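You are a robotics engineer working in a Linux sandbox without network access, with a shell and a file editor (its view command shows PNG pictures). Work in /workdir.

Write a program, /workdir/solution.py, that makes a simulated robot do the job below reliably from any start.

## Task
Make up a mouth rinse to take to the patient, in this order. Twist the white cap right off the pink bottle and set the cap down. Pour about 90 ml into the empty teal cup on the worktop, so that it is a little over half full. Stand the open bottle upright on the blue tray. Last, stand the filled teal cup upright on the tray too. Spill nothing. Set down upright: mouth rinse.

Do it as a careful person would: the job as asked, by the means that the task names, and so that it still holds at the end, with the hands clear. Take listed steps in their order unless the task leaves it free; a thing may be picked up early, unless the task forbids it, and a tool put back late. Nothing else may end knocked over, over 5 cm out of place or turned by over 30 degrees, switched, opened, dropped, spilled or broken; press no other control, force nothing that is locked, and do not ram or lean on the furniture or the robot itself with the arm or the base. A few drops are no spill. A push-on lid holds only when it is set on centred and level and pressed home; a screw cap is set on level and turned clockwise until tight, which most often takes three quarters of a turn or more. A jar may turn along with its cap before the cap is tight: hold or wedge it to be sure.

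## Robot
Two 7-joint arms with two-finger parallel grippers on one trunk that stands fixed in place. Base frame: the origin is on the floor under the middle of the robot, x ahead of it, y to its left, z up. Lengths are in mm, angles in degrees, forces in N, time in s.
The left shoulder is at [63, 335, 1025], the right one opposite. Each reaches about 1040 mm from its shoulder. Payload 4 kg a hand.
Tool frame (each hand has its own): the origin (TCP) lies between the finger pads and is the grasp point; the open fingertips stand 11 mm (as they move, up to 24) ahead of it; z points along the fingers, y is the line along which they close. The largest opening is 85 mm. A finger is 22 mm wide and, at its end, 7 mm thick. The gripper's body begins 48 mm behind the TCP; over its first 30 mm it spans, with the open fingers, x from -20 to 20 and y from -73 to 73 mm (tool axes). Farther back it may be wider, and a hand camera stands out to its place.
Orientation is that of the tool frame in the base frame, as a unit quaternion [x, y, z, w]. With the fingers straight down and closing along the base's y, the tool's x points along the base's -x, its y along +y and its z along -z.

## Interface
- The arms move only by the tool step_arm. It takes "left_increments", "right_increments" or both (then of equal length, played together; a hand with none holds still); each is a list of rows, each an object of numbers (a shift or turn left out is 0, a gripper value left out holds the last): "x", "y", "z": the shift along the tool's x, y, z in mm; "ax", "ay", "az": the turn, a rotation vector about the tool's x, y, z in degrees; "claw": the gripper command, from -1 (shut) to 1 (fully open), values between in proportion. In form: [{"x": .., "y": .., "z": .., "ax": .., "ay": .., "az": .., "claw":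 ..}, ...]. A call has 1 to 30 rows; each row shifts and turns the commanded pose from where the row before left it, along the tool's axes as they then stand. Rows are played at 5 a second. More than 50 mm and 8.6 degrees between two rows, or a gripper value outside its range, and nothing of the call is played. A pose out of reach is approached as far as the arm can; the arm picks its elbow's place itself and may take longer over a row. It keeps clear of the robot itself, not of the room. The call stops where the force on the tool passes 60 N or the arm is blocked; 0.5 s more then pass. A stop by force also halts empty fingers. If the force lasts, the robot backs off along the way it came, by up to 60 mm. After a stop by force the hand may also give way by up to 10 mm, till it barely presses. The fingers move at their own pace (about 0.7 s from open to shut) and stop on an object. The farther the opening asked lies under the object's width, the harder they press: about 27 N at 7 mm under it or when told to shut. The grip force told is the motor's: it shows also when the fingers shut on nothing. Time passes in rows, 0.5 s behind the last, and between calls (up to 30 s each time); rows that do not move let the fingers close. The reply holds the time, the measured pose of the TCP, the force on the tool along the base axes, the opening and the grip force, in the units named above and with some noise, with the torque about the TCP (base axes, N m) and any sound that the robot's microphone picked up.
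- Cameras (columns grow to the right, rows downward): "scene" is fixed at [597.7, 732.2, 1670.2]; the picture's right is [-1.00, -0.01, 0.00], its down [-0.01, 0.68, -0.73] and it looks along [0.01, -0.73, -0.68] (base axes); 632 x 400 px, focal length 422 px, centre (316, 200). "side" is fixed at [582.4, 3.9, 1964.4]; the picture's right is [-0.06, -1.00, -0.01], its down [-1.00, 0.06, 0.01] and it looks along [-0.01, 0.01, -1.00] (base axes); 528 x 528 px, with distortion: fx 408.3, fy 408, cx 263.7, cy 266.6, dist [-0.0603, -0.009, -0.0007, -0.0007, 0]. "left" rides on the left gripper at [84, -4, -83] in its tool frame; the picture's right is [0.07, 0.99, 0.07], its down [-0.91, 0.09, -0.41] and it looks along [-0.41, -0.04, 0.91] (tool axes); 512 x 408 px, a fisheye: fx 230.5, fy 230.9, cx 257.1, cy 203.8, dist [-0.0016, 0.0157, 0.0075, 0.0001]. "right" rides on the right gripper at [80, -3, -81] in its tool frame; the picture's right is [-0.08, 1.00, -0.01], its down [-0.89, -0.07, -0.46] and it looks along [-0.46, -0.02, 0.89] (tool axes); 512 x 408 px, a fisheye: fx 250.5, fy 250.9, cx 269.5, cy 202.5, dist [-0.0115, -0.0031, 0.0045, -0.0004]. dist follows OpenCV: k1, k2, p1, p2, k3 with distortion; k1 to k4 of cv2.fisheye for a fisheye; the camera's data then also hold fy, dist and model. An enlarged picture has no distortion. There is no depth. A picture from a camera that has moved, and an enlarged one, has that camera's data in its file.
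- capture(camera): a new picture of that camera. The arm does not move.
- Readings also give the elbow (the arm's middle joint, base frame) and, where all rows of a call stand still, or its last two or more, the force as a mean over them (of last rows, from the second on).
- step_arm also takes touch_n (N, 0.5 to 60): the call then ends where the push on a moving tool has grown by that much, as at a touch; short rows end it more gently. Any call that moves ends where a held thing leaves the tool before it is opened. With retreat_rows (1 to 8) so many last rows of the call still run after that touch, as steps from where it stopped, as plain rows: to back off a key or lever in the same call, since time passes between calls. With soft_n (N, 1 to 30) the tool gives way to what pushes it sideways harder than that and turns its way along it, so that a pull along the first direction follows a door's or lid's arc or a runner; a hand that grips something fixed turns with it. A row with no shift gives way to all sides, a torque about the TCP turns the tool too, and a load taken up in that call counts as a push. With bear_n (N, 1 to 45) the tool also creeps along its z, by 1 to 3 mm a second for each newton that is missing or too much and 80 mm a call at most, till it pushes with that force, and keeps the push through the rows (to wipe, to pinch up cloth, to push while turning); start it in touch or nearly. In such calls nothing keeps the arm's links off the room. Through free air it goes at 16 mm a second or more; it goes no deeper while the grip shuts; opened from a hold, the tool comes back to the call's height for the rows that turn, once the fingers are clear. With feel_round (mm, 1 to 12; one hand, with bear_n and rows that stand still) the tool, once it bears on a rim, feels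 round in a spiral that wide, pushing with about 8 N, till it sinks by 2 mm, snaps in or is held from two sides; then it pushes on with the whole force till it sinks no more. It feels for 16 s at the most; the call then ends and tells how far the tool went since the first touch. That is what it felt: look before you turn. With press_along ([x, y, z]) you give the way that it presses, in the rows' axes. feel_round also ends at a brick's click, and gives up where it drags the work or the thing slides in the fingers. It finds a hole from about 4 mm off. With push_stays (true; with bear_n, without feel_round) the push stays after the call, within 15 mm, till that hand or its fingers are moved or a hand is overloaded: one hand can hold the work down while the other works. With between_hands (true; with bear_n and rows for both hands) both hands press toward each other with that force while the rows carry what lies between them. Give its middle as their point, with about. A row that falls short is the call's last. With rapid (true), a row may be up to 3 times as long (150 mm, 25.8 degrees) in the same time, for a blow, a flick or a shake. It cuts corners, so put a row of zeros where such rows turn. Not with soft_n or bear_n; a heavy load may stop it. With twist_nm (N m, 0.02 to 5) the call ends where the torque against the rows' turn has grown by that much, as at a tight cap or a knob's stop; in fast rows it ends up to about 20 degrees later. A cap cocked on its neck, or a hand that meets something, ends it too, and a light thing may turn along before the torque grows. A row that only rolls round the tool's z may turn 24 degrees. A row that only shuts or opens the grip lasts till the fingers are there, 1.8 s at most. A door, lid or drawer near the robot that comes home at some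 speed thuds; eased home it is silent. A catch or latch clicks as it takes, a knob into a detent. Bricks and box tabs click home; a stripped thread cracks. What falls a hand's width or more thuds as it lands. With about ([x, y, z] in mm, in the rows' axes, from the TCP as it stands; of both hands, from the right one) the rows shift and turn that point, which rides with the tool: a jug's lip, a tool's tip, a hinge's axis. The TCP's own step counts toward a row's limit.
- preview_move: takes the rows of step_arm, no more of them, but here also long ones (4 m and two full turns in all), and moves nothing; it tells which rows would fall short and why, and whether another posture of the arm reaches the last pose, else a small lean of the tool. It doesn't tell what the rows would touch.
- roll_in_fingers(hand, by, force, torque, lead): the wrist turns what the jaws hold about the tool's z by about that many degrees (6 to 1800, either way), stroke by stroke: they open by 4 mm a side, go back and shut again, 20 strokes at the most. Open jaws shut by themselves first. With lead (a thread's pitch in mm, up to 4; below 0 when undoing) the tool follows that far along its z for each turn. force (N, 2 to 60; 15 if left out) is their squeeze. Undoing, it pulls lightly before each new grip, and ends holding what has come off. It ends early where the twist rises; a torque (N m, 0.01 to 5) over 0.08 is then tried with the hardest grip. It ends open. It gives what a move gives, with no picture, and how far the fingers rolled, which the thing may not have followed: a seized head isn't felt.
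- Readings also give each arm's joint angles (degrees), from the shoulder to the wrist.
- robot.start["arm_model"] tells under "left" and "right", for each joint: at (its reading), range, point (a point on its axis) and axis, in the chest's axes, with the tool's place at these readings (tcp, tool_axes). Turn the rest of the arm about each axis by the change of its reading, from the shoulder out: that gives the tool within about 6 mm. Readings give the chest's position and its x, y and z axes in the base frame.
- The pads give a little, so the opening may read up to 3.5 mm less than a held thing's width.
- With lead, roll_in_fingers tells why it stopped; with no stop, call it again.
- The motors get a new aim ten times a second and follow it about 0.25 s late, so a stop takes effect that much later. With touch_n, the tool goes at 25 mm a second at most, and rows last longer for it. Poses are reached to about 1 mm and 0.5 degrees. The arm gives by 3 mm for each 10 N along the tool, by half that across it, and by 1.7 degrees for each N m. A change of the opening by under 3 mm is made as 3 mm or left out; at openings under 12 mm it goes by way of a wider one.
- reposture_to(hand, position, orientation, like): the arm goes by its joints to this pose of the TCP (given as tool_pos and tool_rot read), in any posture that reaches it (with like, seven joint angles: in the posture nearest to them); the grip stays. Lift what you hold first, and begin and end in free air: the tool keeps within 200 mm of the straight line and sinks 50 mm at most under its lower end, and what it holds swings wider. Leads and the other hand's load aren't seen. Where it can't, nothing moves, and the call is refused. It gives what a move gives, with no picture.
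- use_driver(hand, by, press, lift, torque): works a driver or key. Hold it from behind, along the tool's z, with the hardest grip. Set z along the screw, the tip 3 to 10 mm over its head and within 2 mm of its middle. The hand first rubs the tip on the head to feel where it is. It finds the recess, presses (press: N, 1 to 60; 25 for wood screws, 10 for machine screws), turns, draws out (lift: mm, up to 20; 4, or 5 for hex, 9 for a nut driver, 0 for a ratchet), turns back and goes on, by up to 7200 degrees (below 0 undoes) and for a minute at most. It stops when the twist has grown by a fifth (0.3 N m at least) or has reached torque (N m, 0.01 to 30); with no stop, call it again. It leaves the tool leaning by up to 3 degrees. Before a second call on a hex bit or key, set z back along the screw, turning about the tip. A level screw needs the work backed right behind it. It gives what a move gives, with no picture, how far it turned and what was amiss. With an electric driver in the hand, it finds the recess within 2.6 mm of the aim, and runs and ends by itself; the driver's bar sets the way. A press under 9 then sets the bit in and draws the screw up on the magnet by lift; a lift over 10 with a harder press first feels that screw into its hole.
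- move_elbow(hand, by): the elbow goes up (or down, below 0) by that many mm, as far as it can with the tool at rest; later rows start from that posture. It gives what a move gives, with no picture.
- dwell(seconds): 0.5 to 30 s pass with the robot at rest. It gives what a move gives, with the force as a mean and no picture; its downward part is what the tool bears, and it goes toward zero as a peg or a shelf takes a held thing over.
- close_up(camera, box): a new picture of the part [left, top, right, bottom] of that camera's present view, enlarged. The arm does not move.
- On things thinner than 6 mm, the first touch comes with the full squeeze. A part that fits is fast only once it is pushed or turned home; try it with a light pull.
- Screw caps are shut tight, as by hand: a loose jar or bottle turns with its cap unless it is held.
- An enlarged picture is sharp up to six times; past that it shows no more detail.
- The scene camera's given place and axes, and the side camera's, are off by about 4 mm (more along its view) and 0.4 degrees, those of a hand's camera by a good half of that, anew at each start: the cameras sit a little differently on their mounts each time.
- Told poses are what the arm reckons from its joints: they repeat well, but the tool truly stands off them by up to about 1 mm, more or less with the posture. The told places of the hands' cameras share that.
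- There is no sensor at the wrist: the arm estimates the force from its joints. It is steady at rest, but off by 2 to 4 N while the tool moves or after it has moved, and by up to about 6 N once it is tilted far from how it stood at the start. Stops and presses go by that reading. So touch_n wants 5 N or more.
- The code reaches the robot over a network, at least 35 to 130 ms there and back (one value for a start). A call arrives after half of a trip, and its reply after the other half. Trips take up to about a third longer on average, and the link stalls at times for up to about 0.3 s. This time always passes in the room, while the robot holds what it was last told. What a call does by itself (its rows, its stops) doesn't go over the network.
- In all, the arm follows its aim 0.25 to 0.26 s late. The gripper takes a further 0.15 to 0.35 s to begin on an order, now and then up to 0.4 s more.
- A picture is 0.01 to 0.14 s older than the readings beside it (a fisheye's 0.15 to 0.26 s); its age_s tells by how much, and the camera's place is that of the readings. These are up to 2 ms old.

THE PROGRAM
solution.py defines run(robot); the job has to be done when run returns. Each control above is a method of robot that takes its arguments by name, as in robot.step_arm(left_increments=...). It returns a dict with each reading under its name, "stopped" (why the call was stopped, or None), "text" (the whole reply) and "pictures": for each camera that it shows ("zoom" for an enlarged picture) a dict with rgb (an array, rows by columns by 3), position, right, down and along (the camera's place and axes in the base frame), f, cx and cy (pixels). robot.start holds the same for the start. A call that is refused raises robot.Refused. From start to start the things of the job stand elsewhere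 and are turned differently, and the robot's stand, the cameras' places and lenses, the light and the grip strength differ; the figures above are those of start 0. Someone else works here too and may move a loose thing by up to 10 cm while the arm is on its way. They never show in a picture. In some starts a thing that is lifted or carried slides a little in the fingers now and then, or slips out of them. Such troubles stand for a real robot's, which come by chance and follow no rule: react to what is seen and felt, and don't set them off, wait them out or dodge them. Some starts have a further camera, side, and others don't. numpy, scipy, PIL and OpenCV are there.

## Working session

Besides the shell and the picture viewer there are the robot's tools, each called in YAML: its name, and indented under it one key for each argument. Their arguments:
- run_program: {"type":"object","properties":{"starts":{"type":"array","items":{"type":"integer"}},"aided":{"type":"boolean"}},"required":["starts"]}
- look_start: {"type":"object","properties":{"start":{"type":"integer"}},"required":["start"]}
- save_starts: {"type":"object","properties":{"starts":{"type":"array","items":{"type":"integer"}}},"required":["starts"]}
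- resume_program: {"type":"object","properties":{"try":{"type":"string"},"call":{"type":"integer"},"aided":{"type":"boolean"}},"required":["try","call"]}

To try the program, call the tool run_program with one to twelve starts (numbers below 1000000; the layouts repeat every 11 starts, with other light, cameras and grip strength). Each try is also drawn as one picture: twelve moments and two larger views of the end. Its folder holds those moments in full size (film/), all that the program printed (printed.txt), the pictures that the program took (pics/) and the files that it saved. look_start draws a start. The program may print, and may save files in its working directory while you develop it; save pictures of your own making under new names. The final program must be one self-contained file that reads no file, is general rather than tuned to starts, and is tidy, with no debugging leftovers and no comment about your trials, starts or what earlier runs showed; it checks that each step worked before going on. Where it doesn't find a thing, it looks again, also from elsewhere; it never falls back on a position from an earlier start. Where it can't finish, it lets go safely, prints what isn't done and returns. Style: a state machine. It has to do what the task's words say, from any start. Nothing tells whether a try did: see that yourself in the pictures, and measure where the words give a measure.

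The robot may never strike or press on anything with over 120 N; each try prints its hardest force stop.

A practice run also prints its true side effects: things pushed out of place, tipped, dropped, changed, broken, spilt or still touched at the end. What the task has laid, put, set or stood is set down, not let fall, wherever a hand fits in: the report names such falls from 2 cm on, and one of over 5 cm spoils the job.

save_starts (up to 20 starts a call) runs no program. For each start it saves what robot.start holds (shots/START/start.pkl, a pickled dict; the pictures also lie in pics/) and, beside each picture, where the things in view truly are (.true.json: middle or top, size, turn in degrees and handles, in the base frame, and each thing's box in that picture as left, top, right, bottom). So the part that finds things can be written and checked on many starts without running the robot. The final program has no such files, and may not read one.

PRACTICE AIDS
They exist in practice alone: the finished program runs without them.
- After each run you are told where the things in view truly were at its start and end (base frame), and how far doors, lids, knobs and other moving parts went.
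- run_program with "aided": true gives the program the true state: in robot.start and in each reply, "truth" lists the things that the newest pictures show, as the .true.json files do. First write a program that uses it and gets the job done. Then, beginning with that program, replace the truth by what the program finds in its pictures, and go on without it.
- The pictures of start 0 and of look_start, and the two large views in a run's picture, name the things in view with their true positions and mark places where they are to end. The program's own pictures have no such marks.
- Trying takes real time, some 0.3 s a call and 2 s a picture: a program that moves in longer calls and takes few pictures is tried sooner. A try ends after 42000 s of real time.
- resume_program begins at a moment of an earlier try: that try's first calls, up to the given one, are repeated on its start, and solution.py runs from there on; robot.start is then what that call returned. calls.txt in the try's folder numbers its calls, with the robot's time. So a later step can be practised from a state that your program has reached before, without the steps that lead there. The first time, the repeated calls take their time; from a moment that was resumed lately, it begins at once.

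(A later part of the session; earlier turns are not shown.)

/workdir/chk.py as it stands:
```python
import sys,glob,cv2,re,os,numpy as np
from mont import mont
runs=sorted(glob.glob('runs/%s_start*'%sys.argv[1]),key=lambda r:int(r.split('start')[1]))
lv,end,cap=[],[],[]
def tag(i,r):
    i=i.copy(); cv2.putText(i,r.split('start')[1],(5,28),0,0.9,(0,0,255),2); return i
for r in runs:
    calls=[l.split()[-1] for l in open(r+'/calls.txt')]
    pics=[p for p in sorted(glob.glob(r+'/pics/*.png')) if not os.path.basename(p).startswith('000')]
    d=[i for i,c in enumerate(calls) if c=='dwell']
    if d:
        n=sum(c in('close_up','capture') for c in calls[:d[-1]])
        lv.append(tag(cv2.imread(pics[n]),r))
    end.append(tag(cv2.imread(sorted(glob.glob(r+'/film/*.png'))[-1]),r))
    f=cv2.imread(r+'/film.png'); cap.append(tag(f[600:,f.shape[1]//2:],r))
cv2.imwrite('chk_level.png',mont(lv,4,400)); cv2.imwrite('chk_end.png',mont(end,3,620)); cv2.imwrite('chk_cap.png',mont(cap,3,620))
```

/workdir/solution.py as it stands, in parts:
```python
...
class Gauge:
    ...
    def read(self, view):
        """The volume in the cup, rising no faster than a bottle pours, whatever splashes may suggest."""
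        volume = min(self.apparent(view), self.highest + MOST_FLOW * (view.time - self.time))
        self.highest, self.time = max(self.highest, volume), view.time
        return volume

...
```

run_program:
  starts: [3001,8123,20456,47111,88890,135791,246802,333337,481516,612345,707071,987654]

```text
start 3001: the program ran to its end; ended at 294 s after 315 calls; force stops 0; side effects: none; picture: runs/058_start3001/film.png
truly, at the start (base frame, mm): mouth rinse bottle middle [756.0, -6.0, 954.0], turned -51.0 degrees; rinse cup middle [743.0, -335.0, 900.0], turned 34.0 degrees; instrument tray middle [777.0, 395.0, 869.0], turned -26.0 degrees; lid middle [756.0, -6.0, 1043.0], turned -51.0 degrees
truly, at the end (base frame, mm): mouth rinse bottle middle [831.0, 368.0, 958.0], turned -15.0 degrees; rinse cup middle [712.0, 402.0, 904.0], turned 84.0 degrees; instrument tray middle [777.0, 395.0, 869.0], turned -26.0 degrees; lid middle [630.0, -381.0, 868.0], turned 100.0 degrees
truly, parts that move: surgical motor test button slides from 0 (shut) to 3 (open) mm: -0 at the start, -0 to -0 on the way, -0 at the end; deep cabinet top drawer slides from 0 (shut) to 360 (open) mm: 0 at the start, 0 to 0 on the way, 0 at the end; exam trolley top drawer slides from 0 (shut) to 310 (open) mm: 0 at the start, 0 to 0 on the way, 0 at the end; exam trolley fourth drawer slides from 0 (shut) to 310 (open) mm: 0 at the start, 0 to 0 on the way, 0 at the end; exam trolley third drawer slides from 0 (shut) to 310 (open) mm: 0 at the start, 0 to 0 on the way, 0 at the end
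Done, with 87 ml in the cup.

start 8123: the program ran to its end; ended at 294 s after 322 calls; force stops 0; side effects: none; picture: runs/058_start8123/film.png
truly, at the start (base frame, mm): mouth rinse bottle middle [926.0, -125.0, 958.0], turned 10.0 degrees; rinse cup middle [646.0, -153.0, 904.0], turned 153.0 degrees; instrument tray middle [726.0, 196.0, 873.0], turned -66.0 degrees
truly, at the end (base frame, mm): mouth rinse bottle middle [713.0, 259.0, 962.0], turned 22.0 degrees; rinse cup middle [733.0, 135.0, 908.0], turned 143.0 degrees; instrument tray middle [726.0, 196.0, 873.0], turned -66.0 degrees; lid middle [600.0, -498.0, 872.0], turned 163.0 degrees
truly, parts that move: surgical motor test button slides from 0 (shut) to 3 (open) mm: -0 at the start, -0 to -0 on the way, -0 at the end; deep cabinet top drawer slides from 0 (shut) to 360 (open) mm: 0 at the start, 0 to 0 on the way, 0 at the end; exam trolley top drawer slides from 0 (shut) to 310 (open) mm: 0 at the start, 0 to 0 on the way, 0 at the end; exam trolley fourth drawer slides from 0 (shut) to 310 (open) mm: 0 at the start, 0 to 0 on the way, 0 at the end
Done, with 89 ml in the cup.

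start 20456: the program ran to its end; ended at 327 s after 364 calls; force stops 0; side effects: none; picture: runs/058_start20456/film.png
truly, at the start (base frame, mm): mouth rinse bottle middle [897.0, -261.0, 931.0], turned -33.0 degrees; rinse cup middle [650.0, -203.0, 879.0], turned 170.0 degrees; instrument tray middle [854.0, 320.0, 848.0], turned 79.0 degrees
truly, at the end (base frame, mm): mouth rinse bottle middle [865.0, 237.0, 935.0], turned -33.0 degrees; rinse cup middle [846.0, 363.0, 882.0], turned -138.0 degrees; instrument tray middle [854.0, 320.0, 848.0], turned 79.0 degrees
truly, parts that move: surgical motor test button slides from 0 (shut) to 3 (open) mm: -0 at the start, -0 to -0 on the way, -0 at the end; surgical motor power switch turns from -25 (shut) to 25 (open) degrees: -25 at the start, -25 to -25 on the way, -25 at the end; deep cabinet top drawer slides from 0 (shut) to 351 (open) mm: 0 at the start, 0 to 0 on the way, 0 at the end; exam trolley top drawer slides from 0 (shut) to 302 (open) mm: 0 at the start, 0 to 0 on the way, 0 at the end; exam trolley fourth drawer slides from 0 (shut) to 302 (open) mm: 0 at the start, 0 to 0 on the way, 0 at the end; exam trolley third drawer slides from 0 (shut) to 302 (open) mm: 0 at the start, 0 to 0 on the way, 0 at the end
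Done, with 93 ml in the cup.

start 47111: the program ran to its end; ended at 301 s after 323 calls; force stops 0; side effects: none; picture: runs/058_start47111/film.png
truly, at the start (base frame, mm): mouth rinse bottle middle [756.0, -7.0, 954.0], turned -51.0 degrees; rinse cup middle [743.0, -335.0, 900.0], turned 34.0 degrees; instrument tray middle [777.0, 394.0, 869.0], turned -26.0 degrees
truly, at the end (base frame, mm): mouth rinse bottle middle [838.0, 381.0, 958.0], turned -21.0 degrees; rinse cup middle [717.0, 409.0, 904.0], turned 101.0 degrees; instrument tray middle [777.0, 394.0, 869.0], turned -26.0 degrees; lid middle [630.0, -381.0, 868.0], turned 97.0 degrees
truly, parts that move: surgical motor test button slides from 0 (shut) to 3 (open) mm: -0 at the start, -0 to -0 on the way, -0 at the end; deep cabinet top drawer slides from 0 (shut) to 360 (open) mm: 0 at the start, 0 to 0 on the way, 0 at the end
Done, with 89 ml in the cup.

start 88890: the program ran to its end; ended at 309 s after 328 calls; force stops 0; side effects: none; picture: runs/058_start88890/film.png
truly, at the start (base frame, mm): mouth rinse bottle middle [911.0, 14.0, 943.0], turned -70.0 degrees; rinse cup middle [727.0, -7.0, 890.0], turned -75.0 degrees; instrument tray middle [660.0, 464.0, 859.0], turned -180.0 degrees
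truly, at the end (base frame, mm): mouth rinse bottle middle [719.0, 452.0, 947.0], turned -17.0 degrees; rinse cup middle [600.0, 449.0, 894.0], turned -46.0 degrees; instrument tray middle [660.0, 464.0, 859.0], turned -180.0 degrees
truly, parts that move: surgical motor test button slides from 0 (shut) to 3 (open) mm: -0 at the start, -0 to -0 on the way, -0 at the end; surgical motor power switch turns from -25 (shut) to 25 (open) degrees: -25 at the start, -25 to -25 on the way, -25 at the end; deep cabinet top drawer slides from 0 (shut) to 354 (open) mm: 0 at the start, 0 to 0 on the way, 0 at the end; exam trolley top drawer slides from 0 (shut) to 305 (open) mm: 0 at the start, 0 to 0 on the way, 0 at the end; exam trolley fourth drawer slides from 0 (shut) to 305 (open) mm: 0 at the start, 0 to 0 on the way, 0 at the end; exam trolley third drawer slides from 0 (shut) to 305 (open) mm: 0 at the start, 0 to 0 on the way, 0 at the end; wall cupboard right flap turns from 0 (shut) to 85 (open) degrees: 0 at the start, 0 to 0 on the way, 0 at the end
Done, with 91 ml in the cup.

start 135791: the program ran to its end; ended at 313 s after 367 calls; force stops 0; side effects: none; picture: runs/058_start135791/film.png
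truly, at the start (base frame, mm): mouth rinse bottle middle [897.0, -261.0, 931.0], turned -33.0 degrees; rinse cup middle [650.0, -203.0, 879.0], turned 170.0 degrees; instrument tray middle [854.0, 320.0, 848.0], turned 79.0 degrees
truly, at the end (base frame, mm): mouth rinse bottle middle [865.0, 235.0, 935.0], turned -33.0 degrees; rinse cup middle [847.0, 360.0, 882.0], turned -138.0 degrees; instrument tray middle [854.0, 320.0, 848.0], turned 79.0 degrees
truly, parts that move: surgical motor test button slides from 0 (shut) to 3 (open) mm: -0 at the start, -0 to -0 on the way, -0 at the end; surgical motor power switch turns from -25 (shut) to 25 (open) degrees: -25 at the start, -25 to -25 on the way, -25 at the end; deep cabinet top drawer slides from 0 (shut) to 351 (open) mm: 0 at the start, 0 to 0 on the way, 0 at the end; exam trolley top drawer slides from 0 (shut) to 302 (open) mm: 0 at the start, 0 to 0 on the way, 0 at the end; exam trolley fourth drawer slides from 0 (shut) to 302 (open) mm: 0 at the start, 0 to 0 on the way, 0 at the end; exam trolley third drawer slides from 0 (shut) to 302 (open) mm: 0 at the start, 0 to 0 on the way, 0 at the end
Done, with 91 ml in the cup.

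start 246802: the program ran to its end; ended at 396 s after 415 calls; force stops 0; side effects: none; picture: runs/058_start246802/film.png
truly, at the start (base frame, mm): mouth rinse bottle middle [972.0, -37.0, 947.0], turned -137.0 degrees; rinse cup middle [842.0, -40.0, 894.0], turned 106.0 degrees; instrument tray middle [829.0, 194.0, 862.0], turned -137.0 degrees
truly, at the end (base frame, mm): mouth rinse bottle middle [790.0, 115.0, 951.0], turned -137.0 degrees; rinse cup middle [862.0, 248.0, 898.0], turned 69.0 degrees; instrument tray middle [829.0, 194.0, 862.0], turned -137.0 degrees; lid middle [630.0, 400.0, 861.0], turned 137.0 degrees
truly, parts that move: surgical motor test button slides from 0 (shut) to 3 (open) mm: -0 at the start, -0 to -0 on the way, -0 at the end; deep cabinet top drawer slides from 0 (shut) to 360 (open) mm: 0 at the start, 0 to 0 on the way, 0 at the end; surgical motor power switch turns from -25 (shut) to 25 (open) degrees: -25 at the start, -25 to -25 on the way, -25 at the end
STAND_BOTTLE: the bottle has slipped
Done, with 96 ml in the cup.

start 333337: the program ran to its end; ended at 291 s after 307 calls; force stops 0; side effects: none; picture: runs/058_start333337/film.png
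truly, at the start (base frame, mm): mouth rinse bottle middle [862.0, -215.0, 948.0], turned 83.0 degrees; rinse cup middle [752.0, -54.0, 895.0], turned 117.0 degrees; instrument tray middle [770.0, 378.0, 863.0], turned -156.0 degrees
truly, at the end (base frame, mm): mouth rinse bottle middle [830.0, 389.0, 952.0], turned 98.0 degrees; rinse cup middle [718.0, 340.0, 899.0], turned 146.0 degrees; instrument tray middle [770.0, 378.0, 863.0], turned -156.0 degrees
truly, parts that move: surgical motor test button slides from 0 (shut) to 3 (open) mm: -0 at the start, -0 to -0 on the way, -0 at the end; deep cabinet top drawer slides from 0 (shut) to 360 (open) mm: 0 at the start, 0 to 0 on the way, 0 at the end; exam trolley top drawer slides from 0 (shut) to 310 (open) mm: 0 at the start, 0 to 0 on the way, 0 at the end; exam trolley fourth drawer slides from 0 (shut) to 310 (open) mm: 0 at the start, 0 to 0 on the way, 0 at the end; exam trolley third drawer slides from 0 (shut) to 310 (open) mm: 0 at the start, 0 to 0 on the way, 0 at the end
Done, with 91 ml in the cup.

start 481516: the program ran to its end; ended at 302 s after 316 calls; force stops 0; side effects: none; picture: runs/058_start481516/film.png
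truly, at the start (base frame, mm): mouth rinse bottle middle [834.0, -225.0, 944.0], turned 22.0 degrees; rinse cup middle [603.0, -11.0, 891.0], turned -23.0 degrees; instrument tray middle [844.0, 337.0, 859.0], turned -133.0 degrees; lid middle [834.0, -225.0, 1034.0], turned 22.0 degrees
truly, at the end (base frame, mm): mouth rinse bottle middle [899.0, 373.0, 948.0], turned 44.0 degrees; rinse cup middle [813.0, 283.0, 895.0], turned -16.0 degrees; instrument tray middle [844.0, 337.0, 859.0], turned -133.0 degrees; lid middle [629.0, -381.0, 858.0], turned 171.0 degrees
truly, parts that move: surgical motor test button slides from 0 (shut) to 3 (open) mm: -0 at the start, -0 to -0 on the way, -0 at the end; deep cabinet top drawer slides from 0 (shut) to 360 (open) mm: 0 at the start, 0 to 0 on the way, 0 at the end; exam trolley top drawer slides from 0 (shut) to 310 (open) mm: 0 at the start, 0 to 0 on the way, 0 at the end
Done, with 91 ml in the cup.

start 612345: the program ran to its end; ended at 318 s after 305 calls; force stops 0; side effects: none; picture: runs/058_start612345/film.png
truly, at the start (base frame, mm): mouth rinse bottle middle [716.0, 443.0, 978.0], turned 135.0 degrees; rinse cup middle [903.0, 519.0, 923.0], turned 157.0 degrees; instrument tray middle [550.0, 604.0, 891.0], turned -100.0 degrees; lid middle [716.0, 443.0, 1070.0], turned -145.0 degrees
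truly, at the end (base frame, mm): mouth rinse bottle middle [578.0, 661.0, 982.0], turned 175.0 degrees; rinse cup middle [523.0, 545.0, 927.0], turned 137.0 degrees; instrument tray middle [550.0, 604.0, 891.0], turned -100.0 degrees; lid middle [389.0, 521.0, 890.0], turned 55.0 degrees
truly, parts that move: surgical motor test button slides from 0 (shut) to 3 (open) mm: -0 at the start, -0 to -0 on the way, -0 at the end; deep cabinet top drawer slides from 0 (shut) to 368 (open) mm: 0 at the start, 0 to 0 on the way, 0 at the end; exam trolley top drawer slides from 0 (shut) to 317 (open) mm: 0 at the start, 0 to 0 on the way, 0 at the end; exam trolley fourth drawer slides from 0 (shut) to 317 (open) mm: 0 at the start, 0 to 0 on the way, 0 at the end
Done, with 84 ml in the cup.

start 707071: the program ran to its end; ended at 313 s after 331 calls; force stops 0; side effects: none; picture: runs/058_start707071/film.png
truly, at the start (base frame, mm): mouth rinse bottle middle [834.0, -225.0, 944.0], turned 22.0 degrees; rinse cup middle [603.0, -11.0, 891.0], turned -23.0 degrees; instrument tray middle [844.0, 337.0, 859.0], turned -133.0 degrees
truly, at the end (base frame, mm): mouth rinse bottle middle [896.0, 373.0, 948.0], turned 55.0 degrees; rinse cup middle [802.0, 291.0, 895.0], turned -25.0 degrees; instrument tray middle [844.0, 337.0, 859.0], turned -133.0 degrees; lid middle [629.0, -380.0, 858.0], turned 172.0 degrees
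truly, parts that move: surgical motor test button slides from 0 (shut) to 3 (open) mm: -0 at the start, -0 to -0 on the way, -0 at the end; deep cabinet top drawer slides from 0 (shut) to 360 (open) mm: 0 at the start, 0 to 0 on the way, 0 at the end; exam trolley top drawer slides from 0 (shut) to 310 (open) mm: 0 at the start, 0 to 0 on the way, 0 at the end; exam trolley fourth drawer slides from 0 (shut) to 310 (open) mm: 0 at the start, 0 to 0 on the way, 0 at the end; exam trolley third drawer slides from 0 (shut) to 310 (open) mm: 0 at the start, 0 to 0 on the way, 0 at the end
Done, with 92 ml in the cup.

start 987654: the program ran to its end; ended at 330 s after 305 calls; force stops 0; side effects: none; picture: runs/058_start987654/film.png
truly, at the start (base frame, mm): mouth rinse bottle middle [716.0, 443.0, 978.0], turned 135.0 degrees; rinse cup middle [903.0, 519.0, 923.0], turned 157.0 degrees; instrument tray middle [550.0, 604.0, 891.0], turned -100.0 degrees; lid middle [716.0, 443.0, 1070.0], turned -145.0 degrees
truly, at the end (base frame, mm): mouth rinse bottle middle [576.0, 662.0, 982.0], turned 107.0 degrees; rinse cup middle [524.0, 546.0, 927.0], turned 137.0 degrees; instrument tray middle [550.0, 604.0, 891.0], turned -100.0 degrees; lid middle [390.0, 520.0, 890.0], turned 63.0 degrees
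truly, parts that move: surgical motor test button slides from 0 (shut) to 3 (open) mm: -0 at the start, -0 to -0 on the way, -0 at the end; deep cabinet top drawer slides from 0 (shut) to 368 (open) mm: 0 at the start, 0 to 0 on the way, 0 at the end; exam trolley top drawer slides from 0 (shut) to 317 (open) mm: 0 at the start, 0 to 0 on the way, 0 at the end; exam trolley fourth drawer slides from 0 (shut) to 317 (open) mm: 0 at the start, 0 to 0 on the way, 0 at the end
Done, with 93 ml in the cup.
```

```bash
cd /workdir; python chk.py 058; md5sum solution.py runs/058_start3001/solution.py
```

```text
d8da02580f24535335f6217a58307bad  solution.py
d8da02580f24535335f6217a58307bad  runs/058_start3001/solution.py
```

View /workdir/chk_level.png

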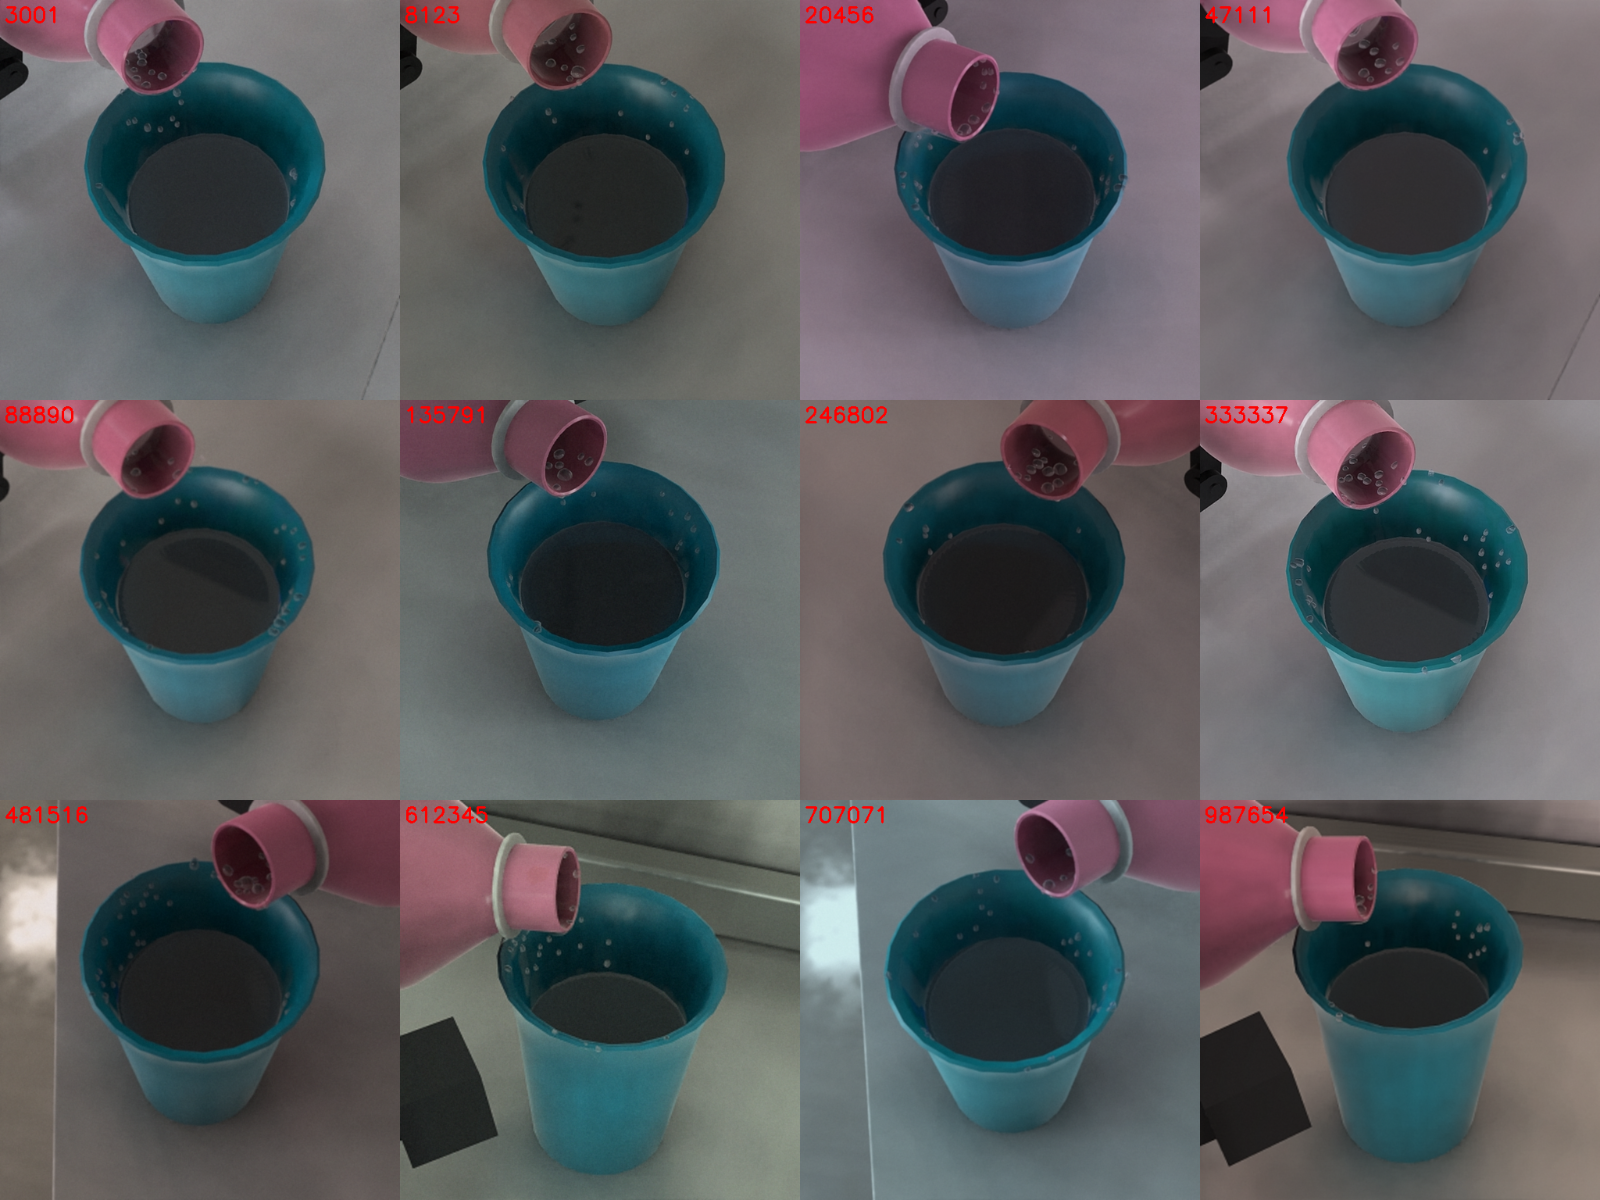

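View /workdir/chk_end.png

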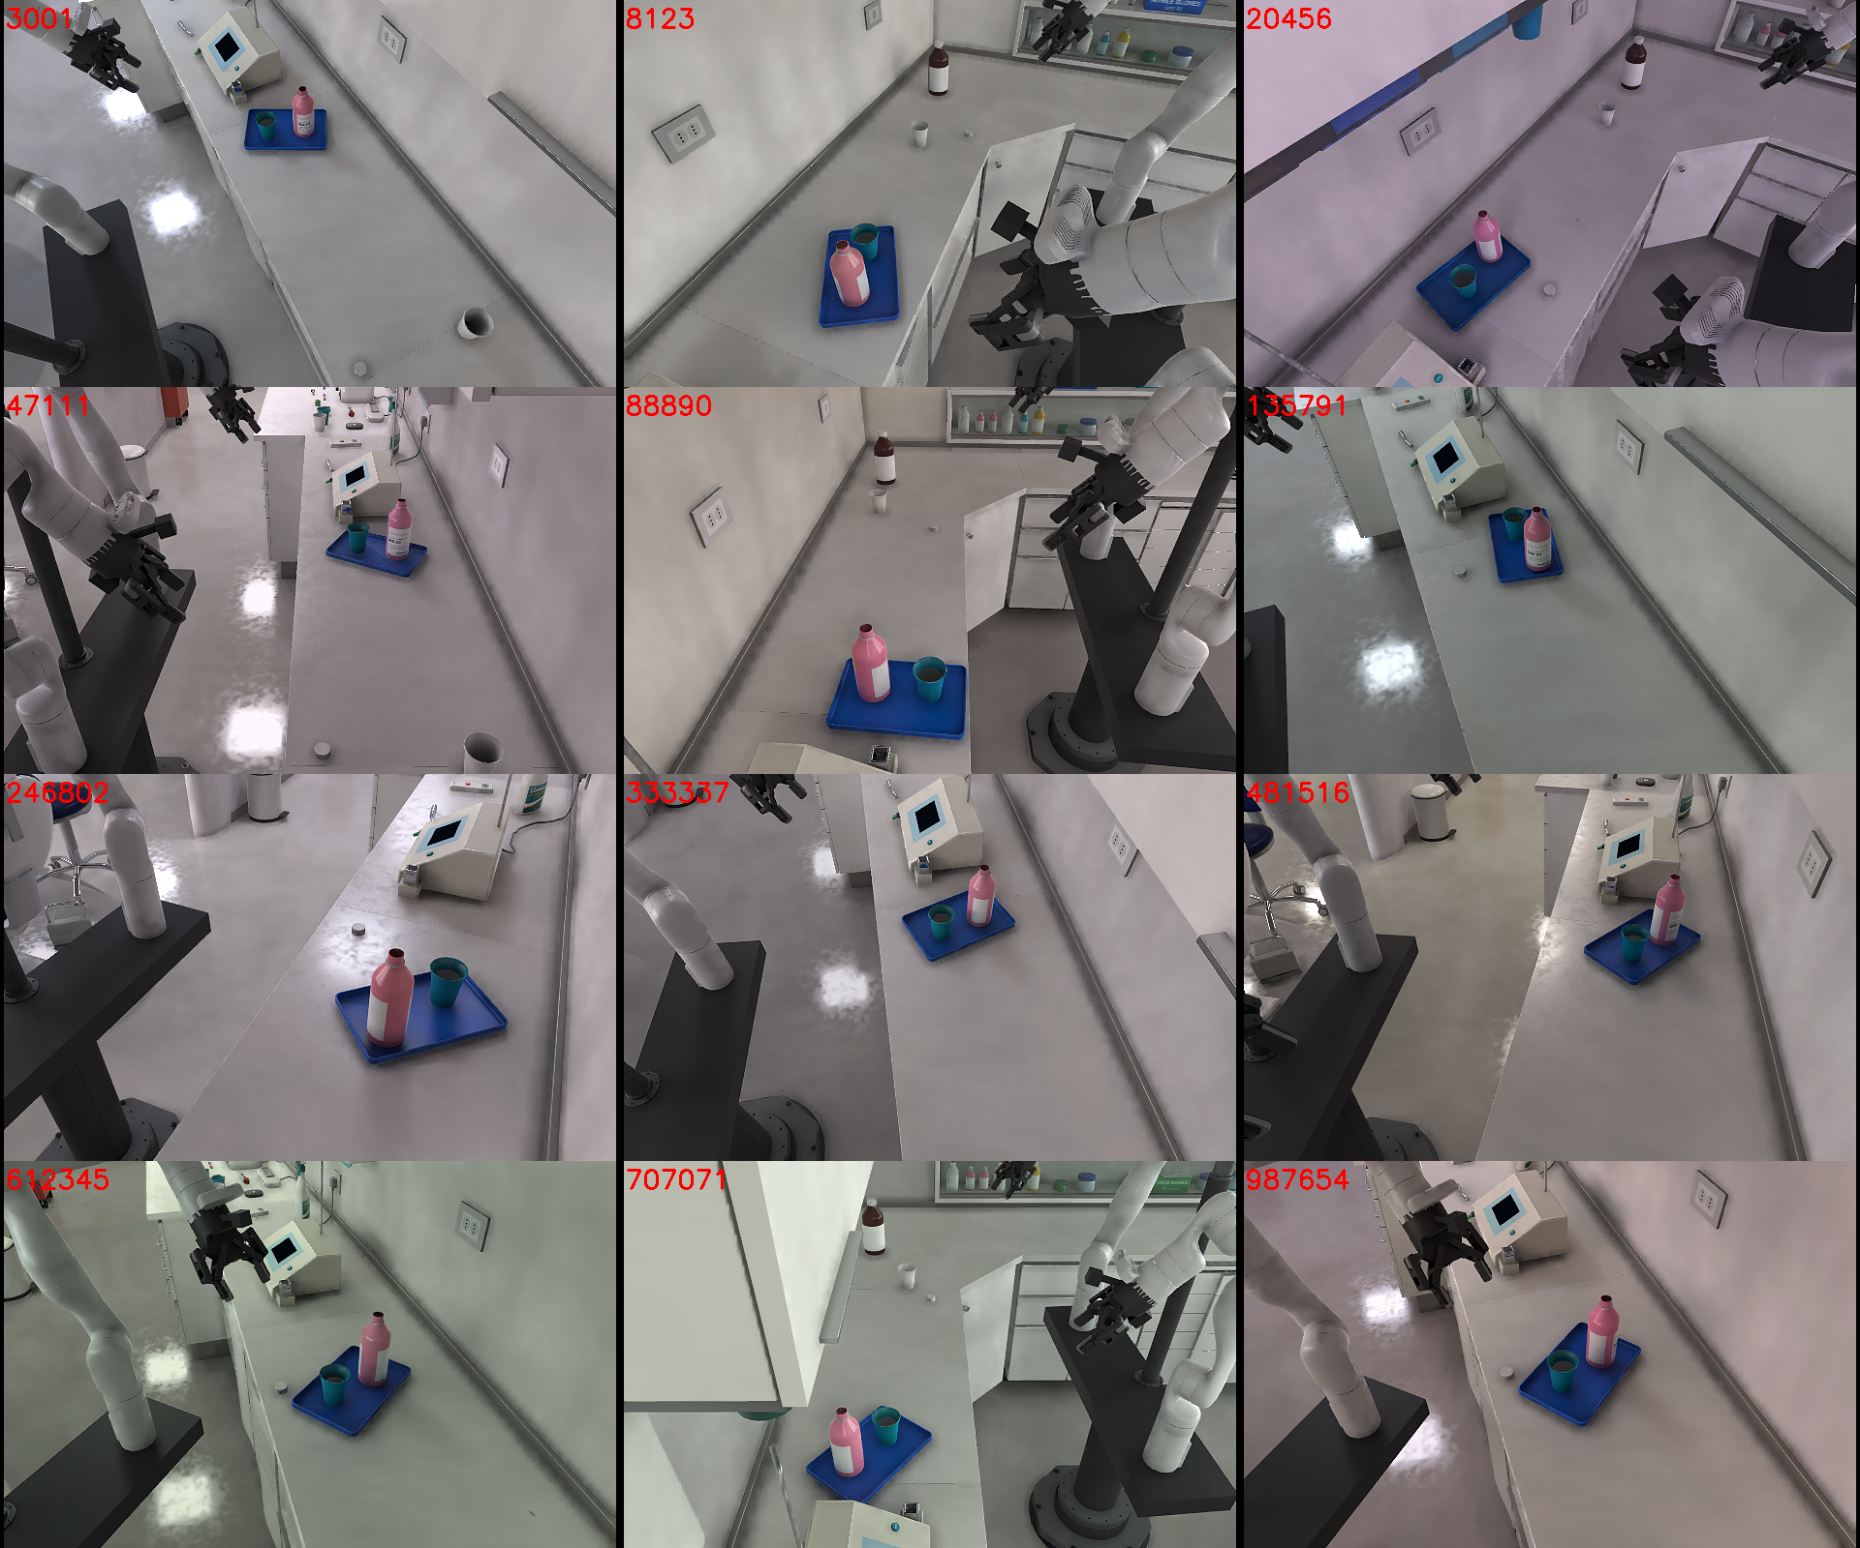

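View /workdir/chk_cap.png

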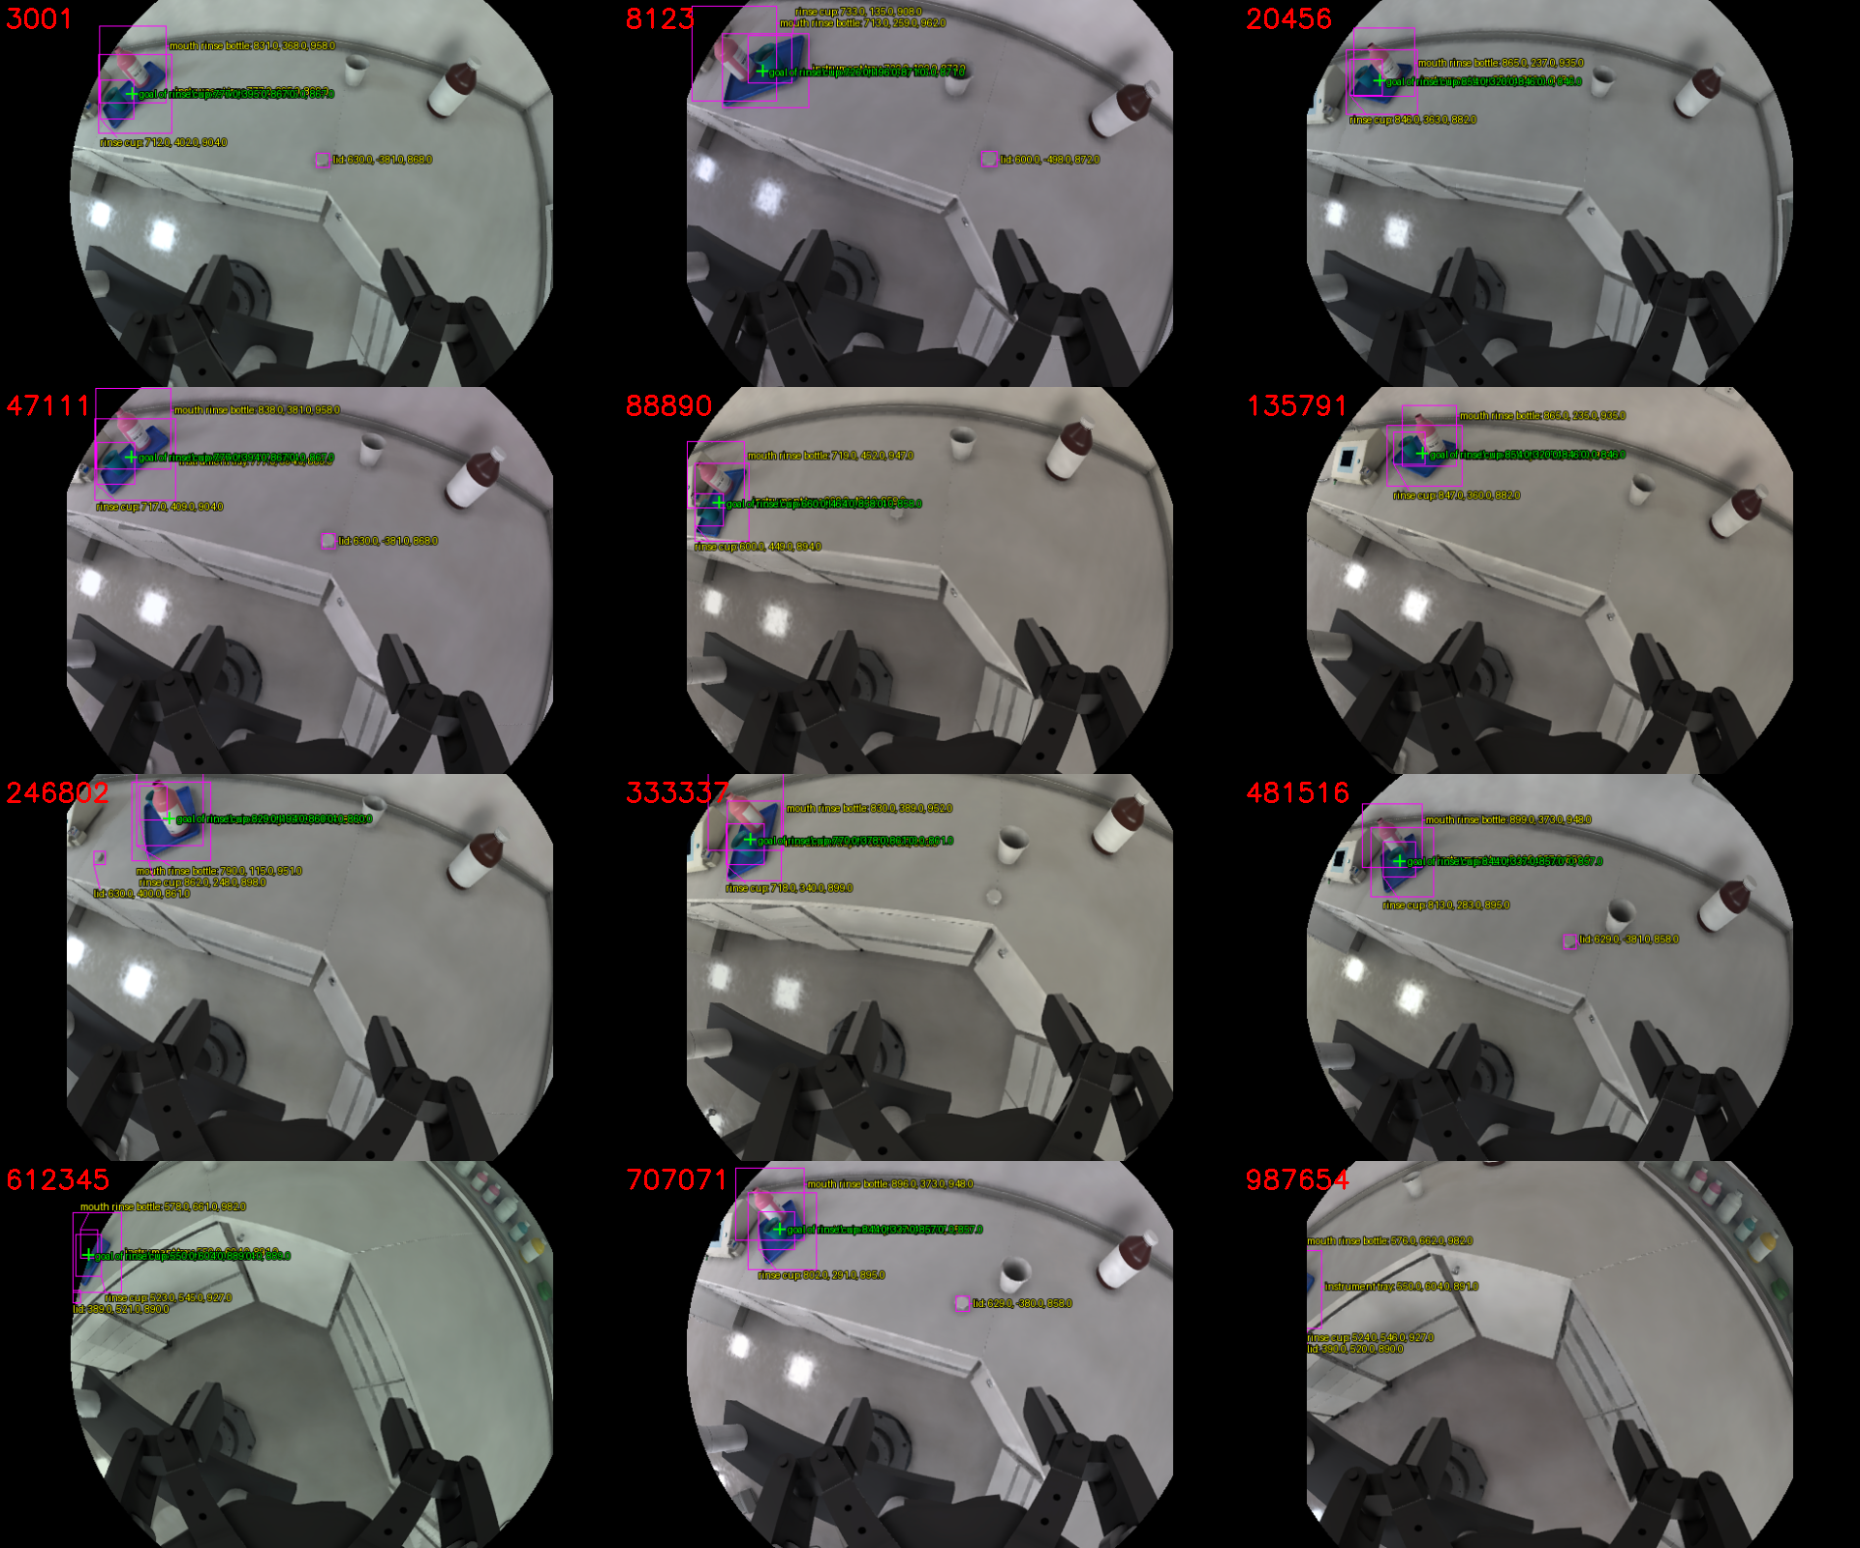

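```bash
cd /workdir; grep -niE 'trial|\brun [0-9]|start [0-9]|todo|debug|truth|pickle|open\(|np\.load|imread' solution.py; python - <<'E'
import ast,re
s=open('solution.py').read(); t=ast.parse(s)
names=[n.name for n in ast.walk(t) if isinstance(n,(ast.FunctionDef,ast.ClassDef))]
names+=[x.id for n in t.body if isinstance(n,ast.Assign) for tt in n.targets for x in ast.walk(tt) if isinstance(x,ast.Name)]
names+=[(a.asname or a.name) for n in t.body if isinstance(n,(ast.Import,ast.ImportFrom)) for a in n.names]
print('used once:',[n for n in set(names) if len(re.findall(r'\b'+n+r'\b',s,re.I))<2])
E
md5sum solution.py runs/057_start200/solution.py runs/058_start987654/solution.py; cat runs/05[78]_*/printed.txt | sort | uniq -c
```

```text
used once: []
d8da02580f24535335f6217a58307bad  solution.py
d8da02580f24535335f6217a58307bad  runs/057_start200/solution.py
d8da02580f24535335f6217a58307bad  runs/058_start987654/solution.py
      1 Done, with 84 ml in the cup.
      2 Done, with 86 ml in the cup.
      1 Done, with 87 ml in the cup.
      1 Done, with 88 ml in the cup.
      3 Done, with 89 ml in the cup.
      2 Done, with 90 ml in the cup.
      5 Done, with 91 ml in the cup.
      3 Done, with 92 ml in the cup.
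      4 Done, with 93 ml in the cup.
      1 Done, with 95 ml in the cup.
      1 Done, with 96 ml in the cup.
      1 STAND_BOTTLE: the bottle has slipped
```

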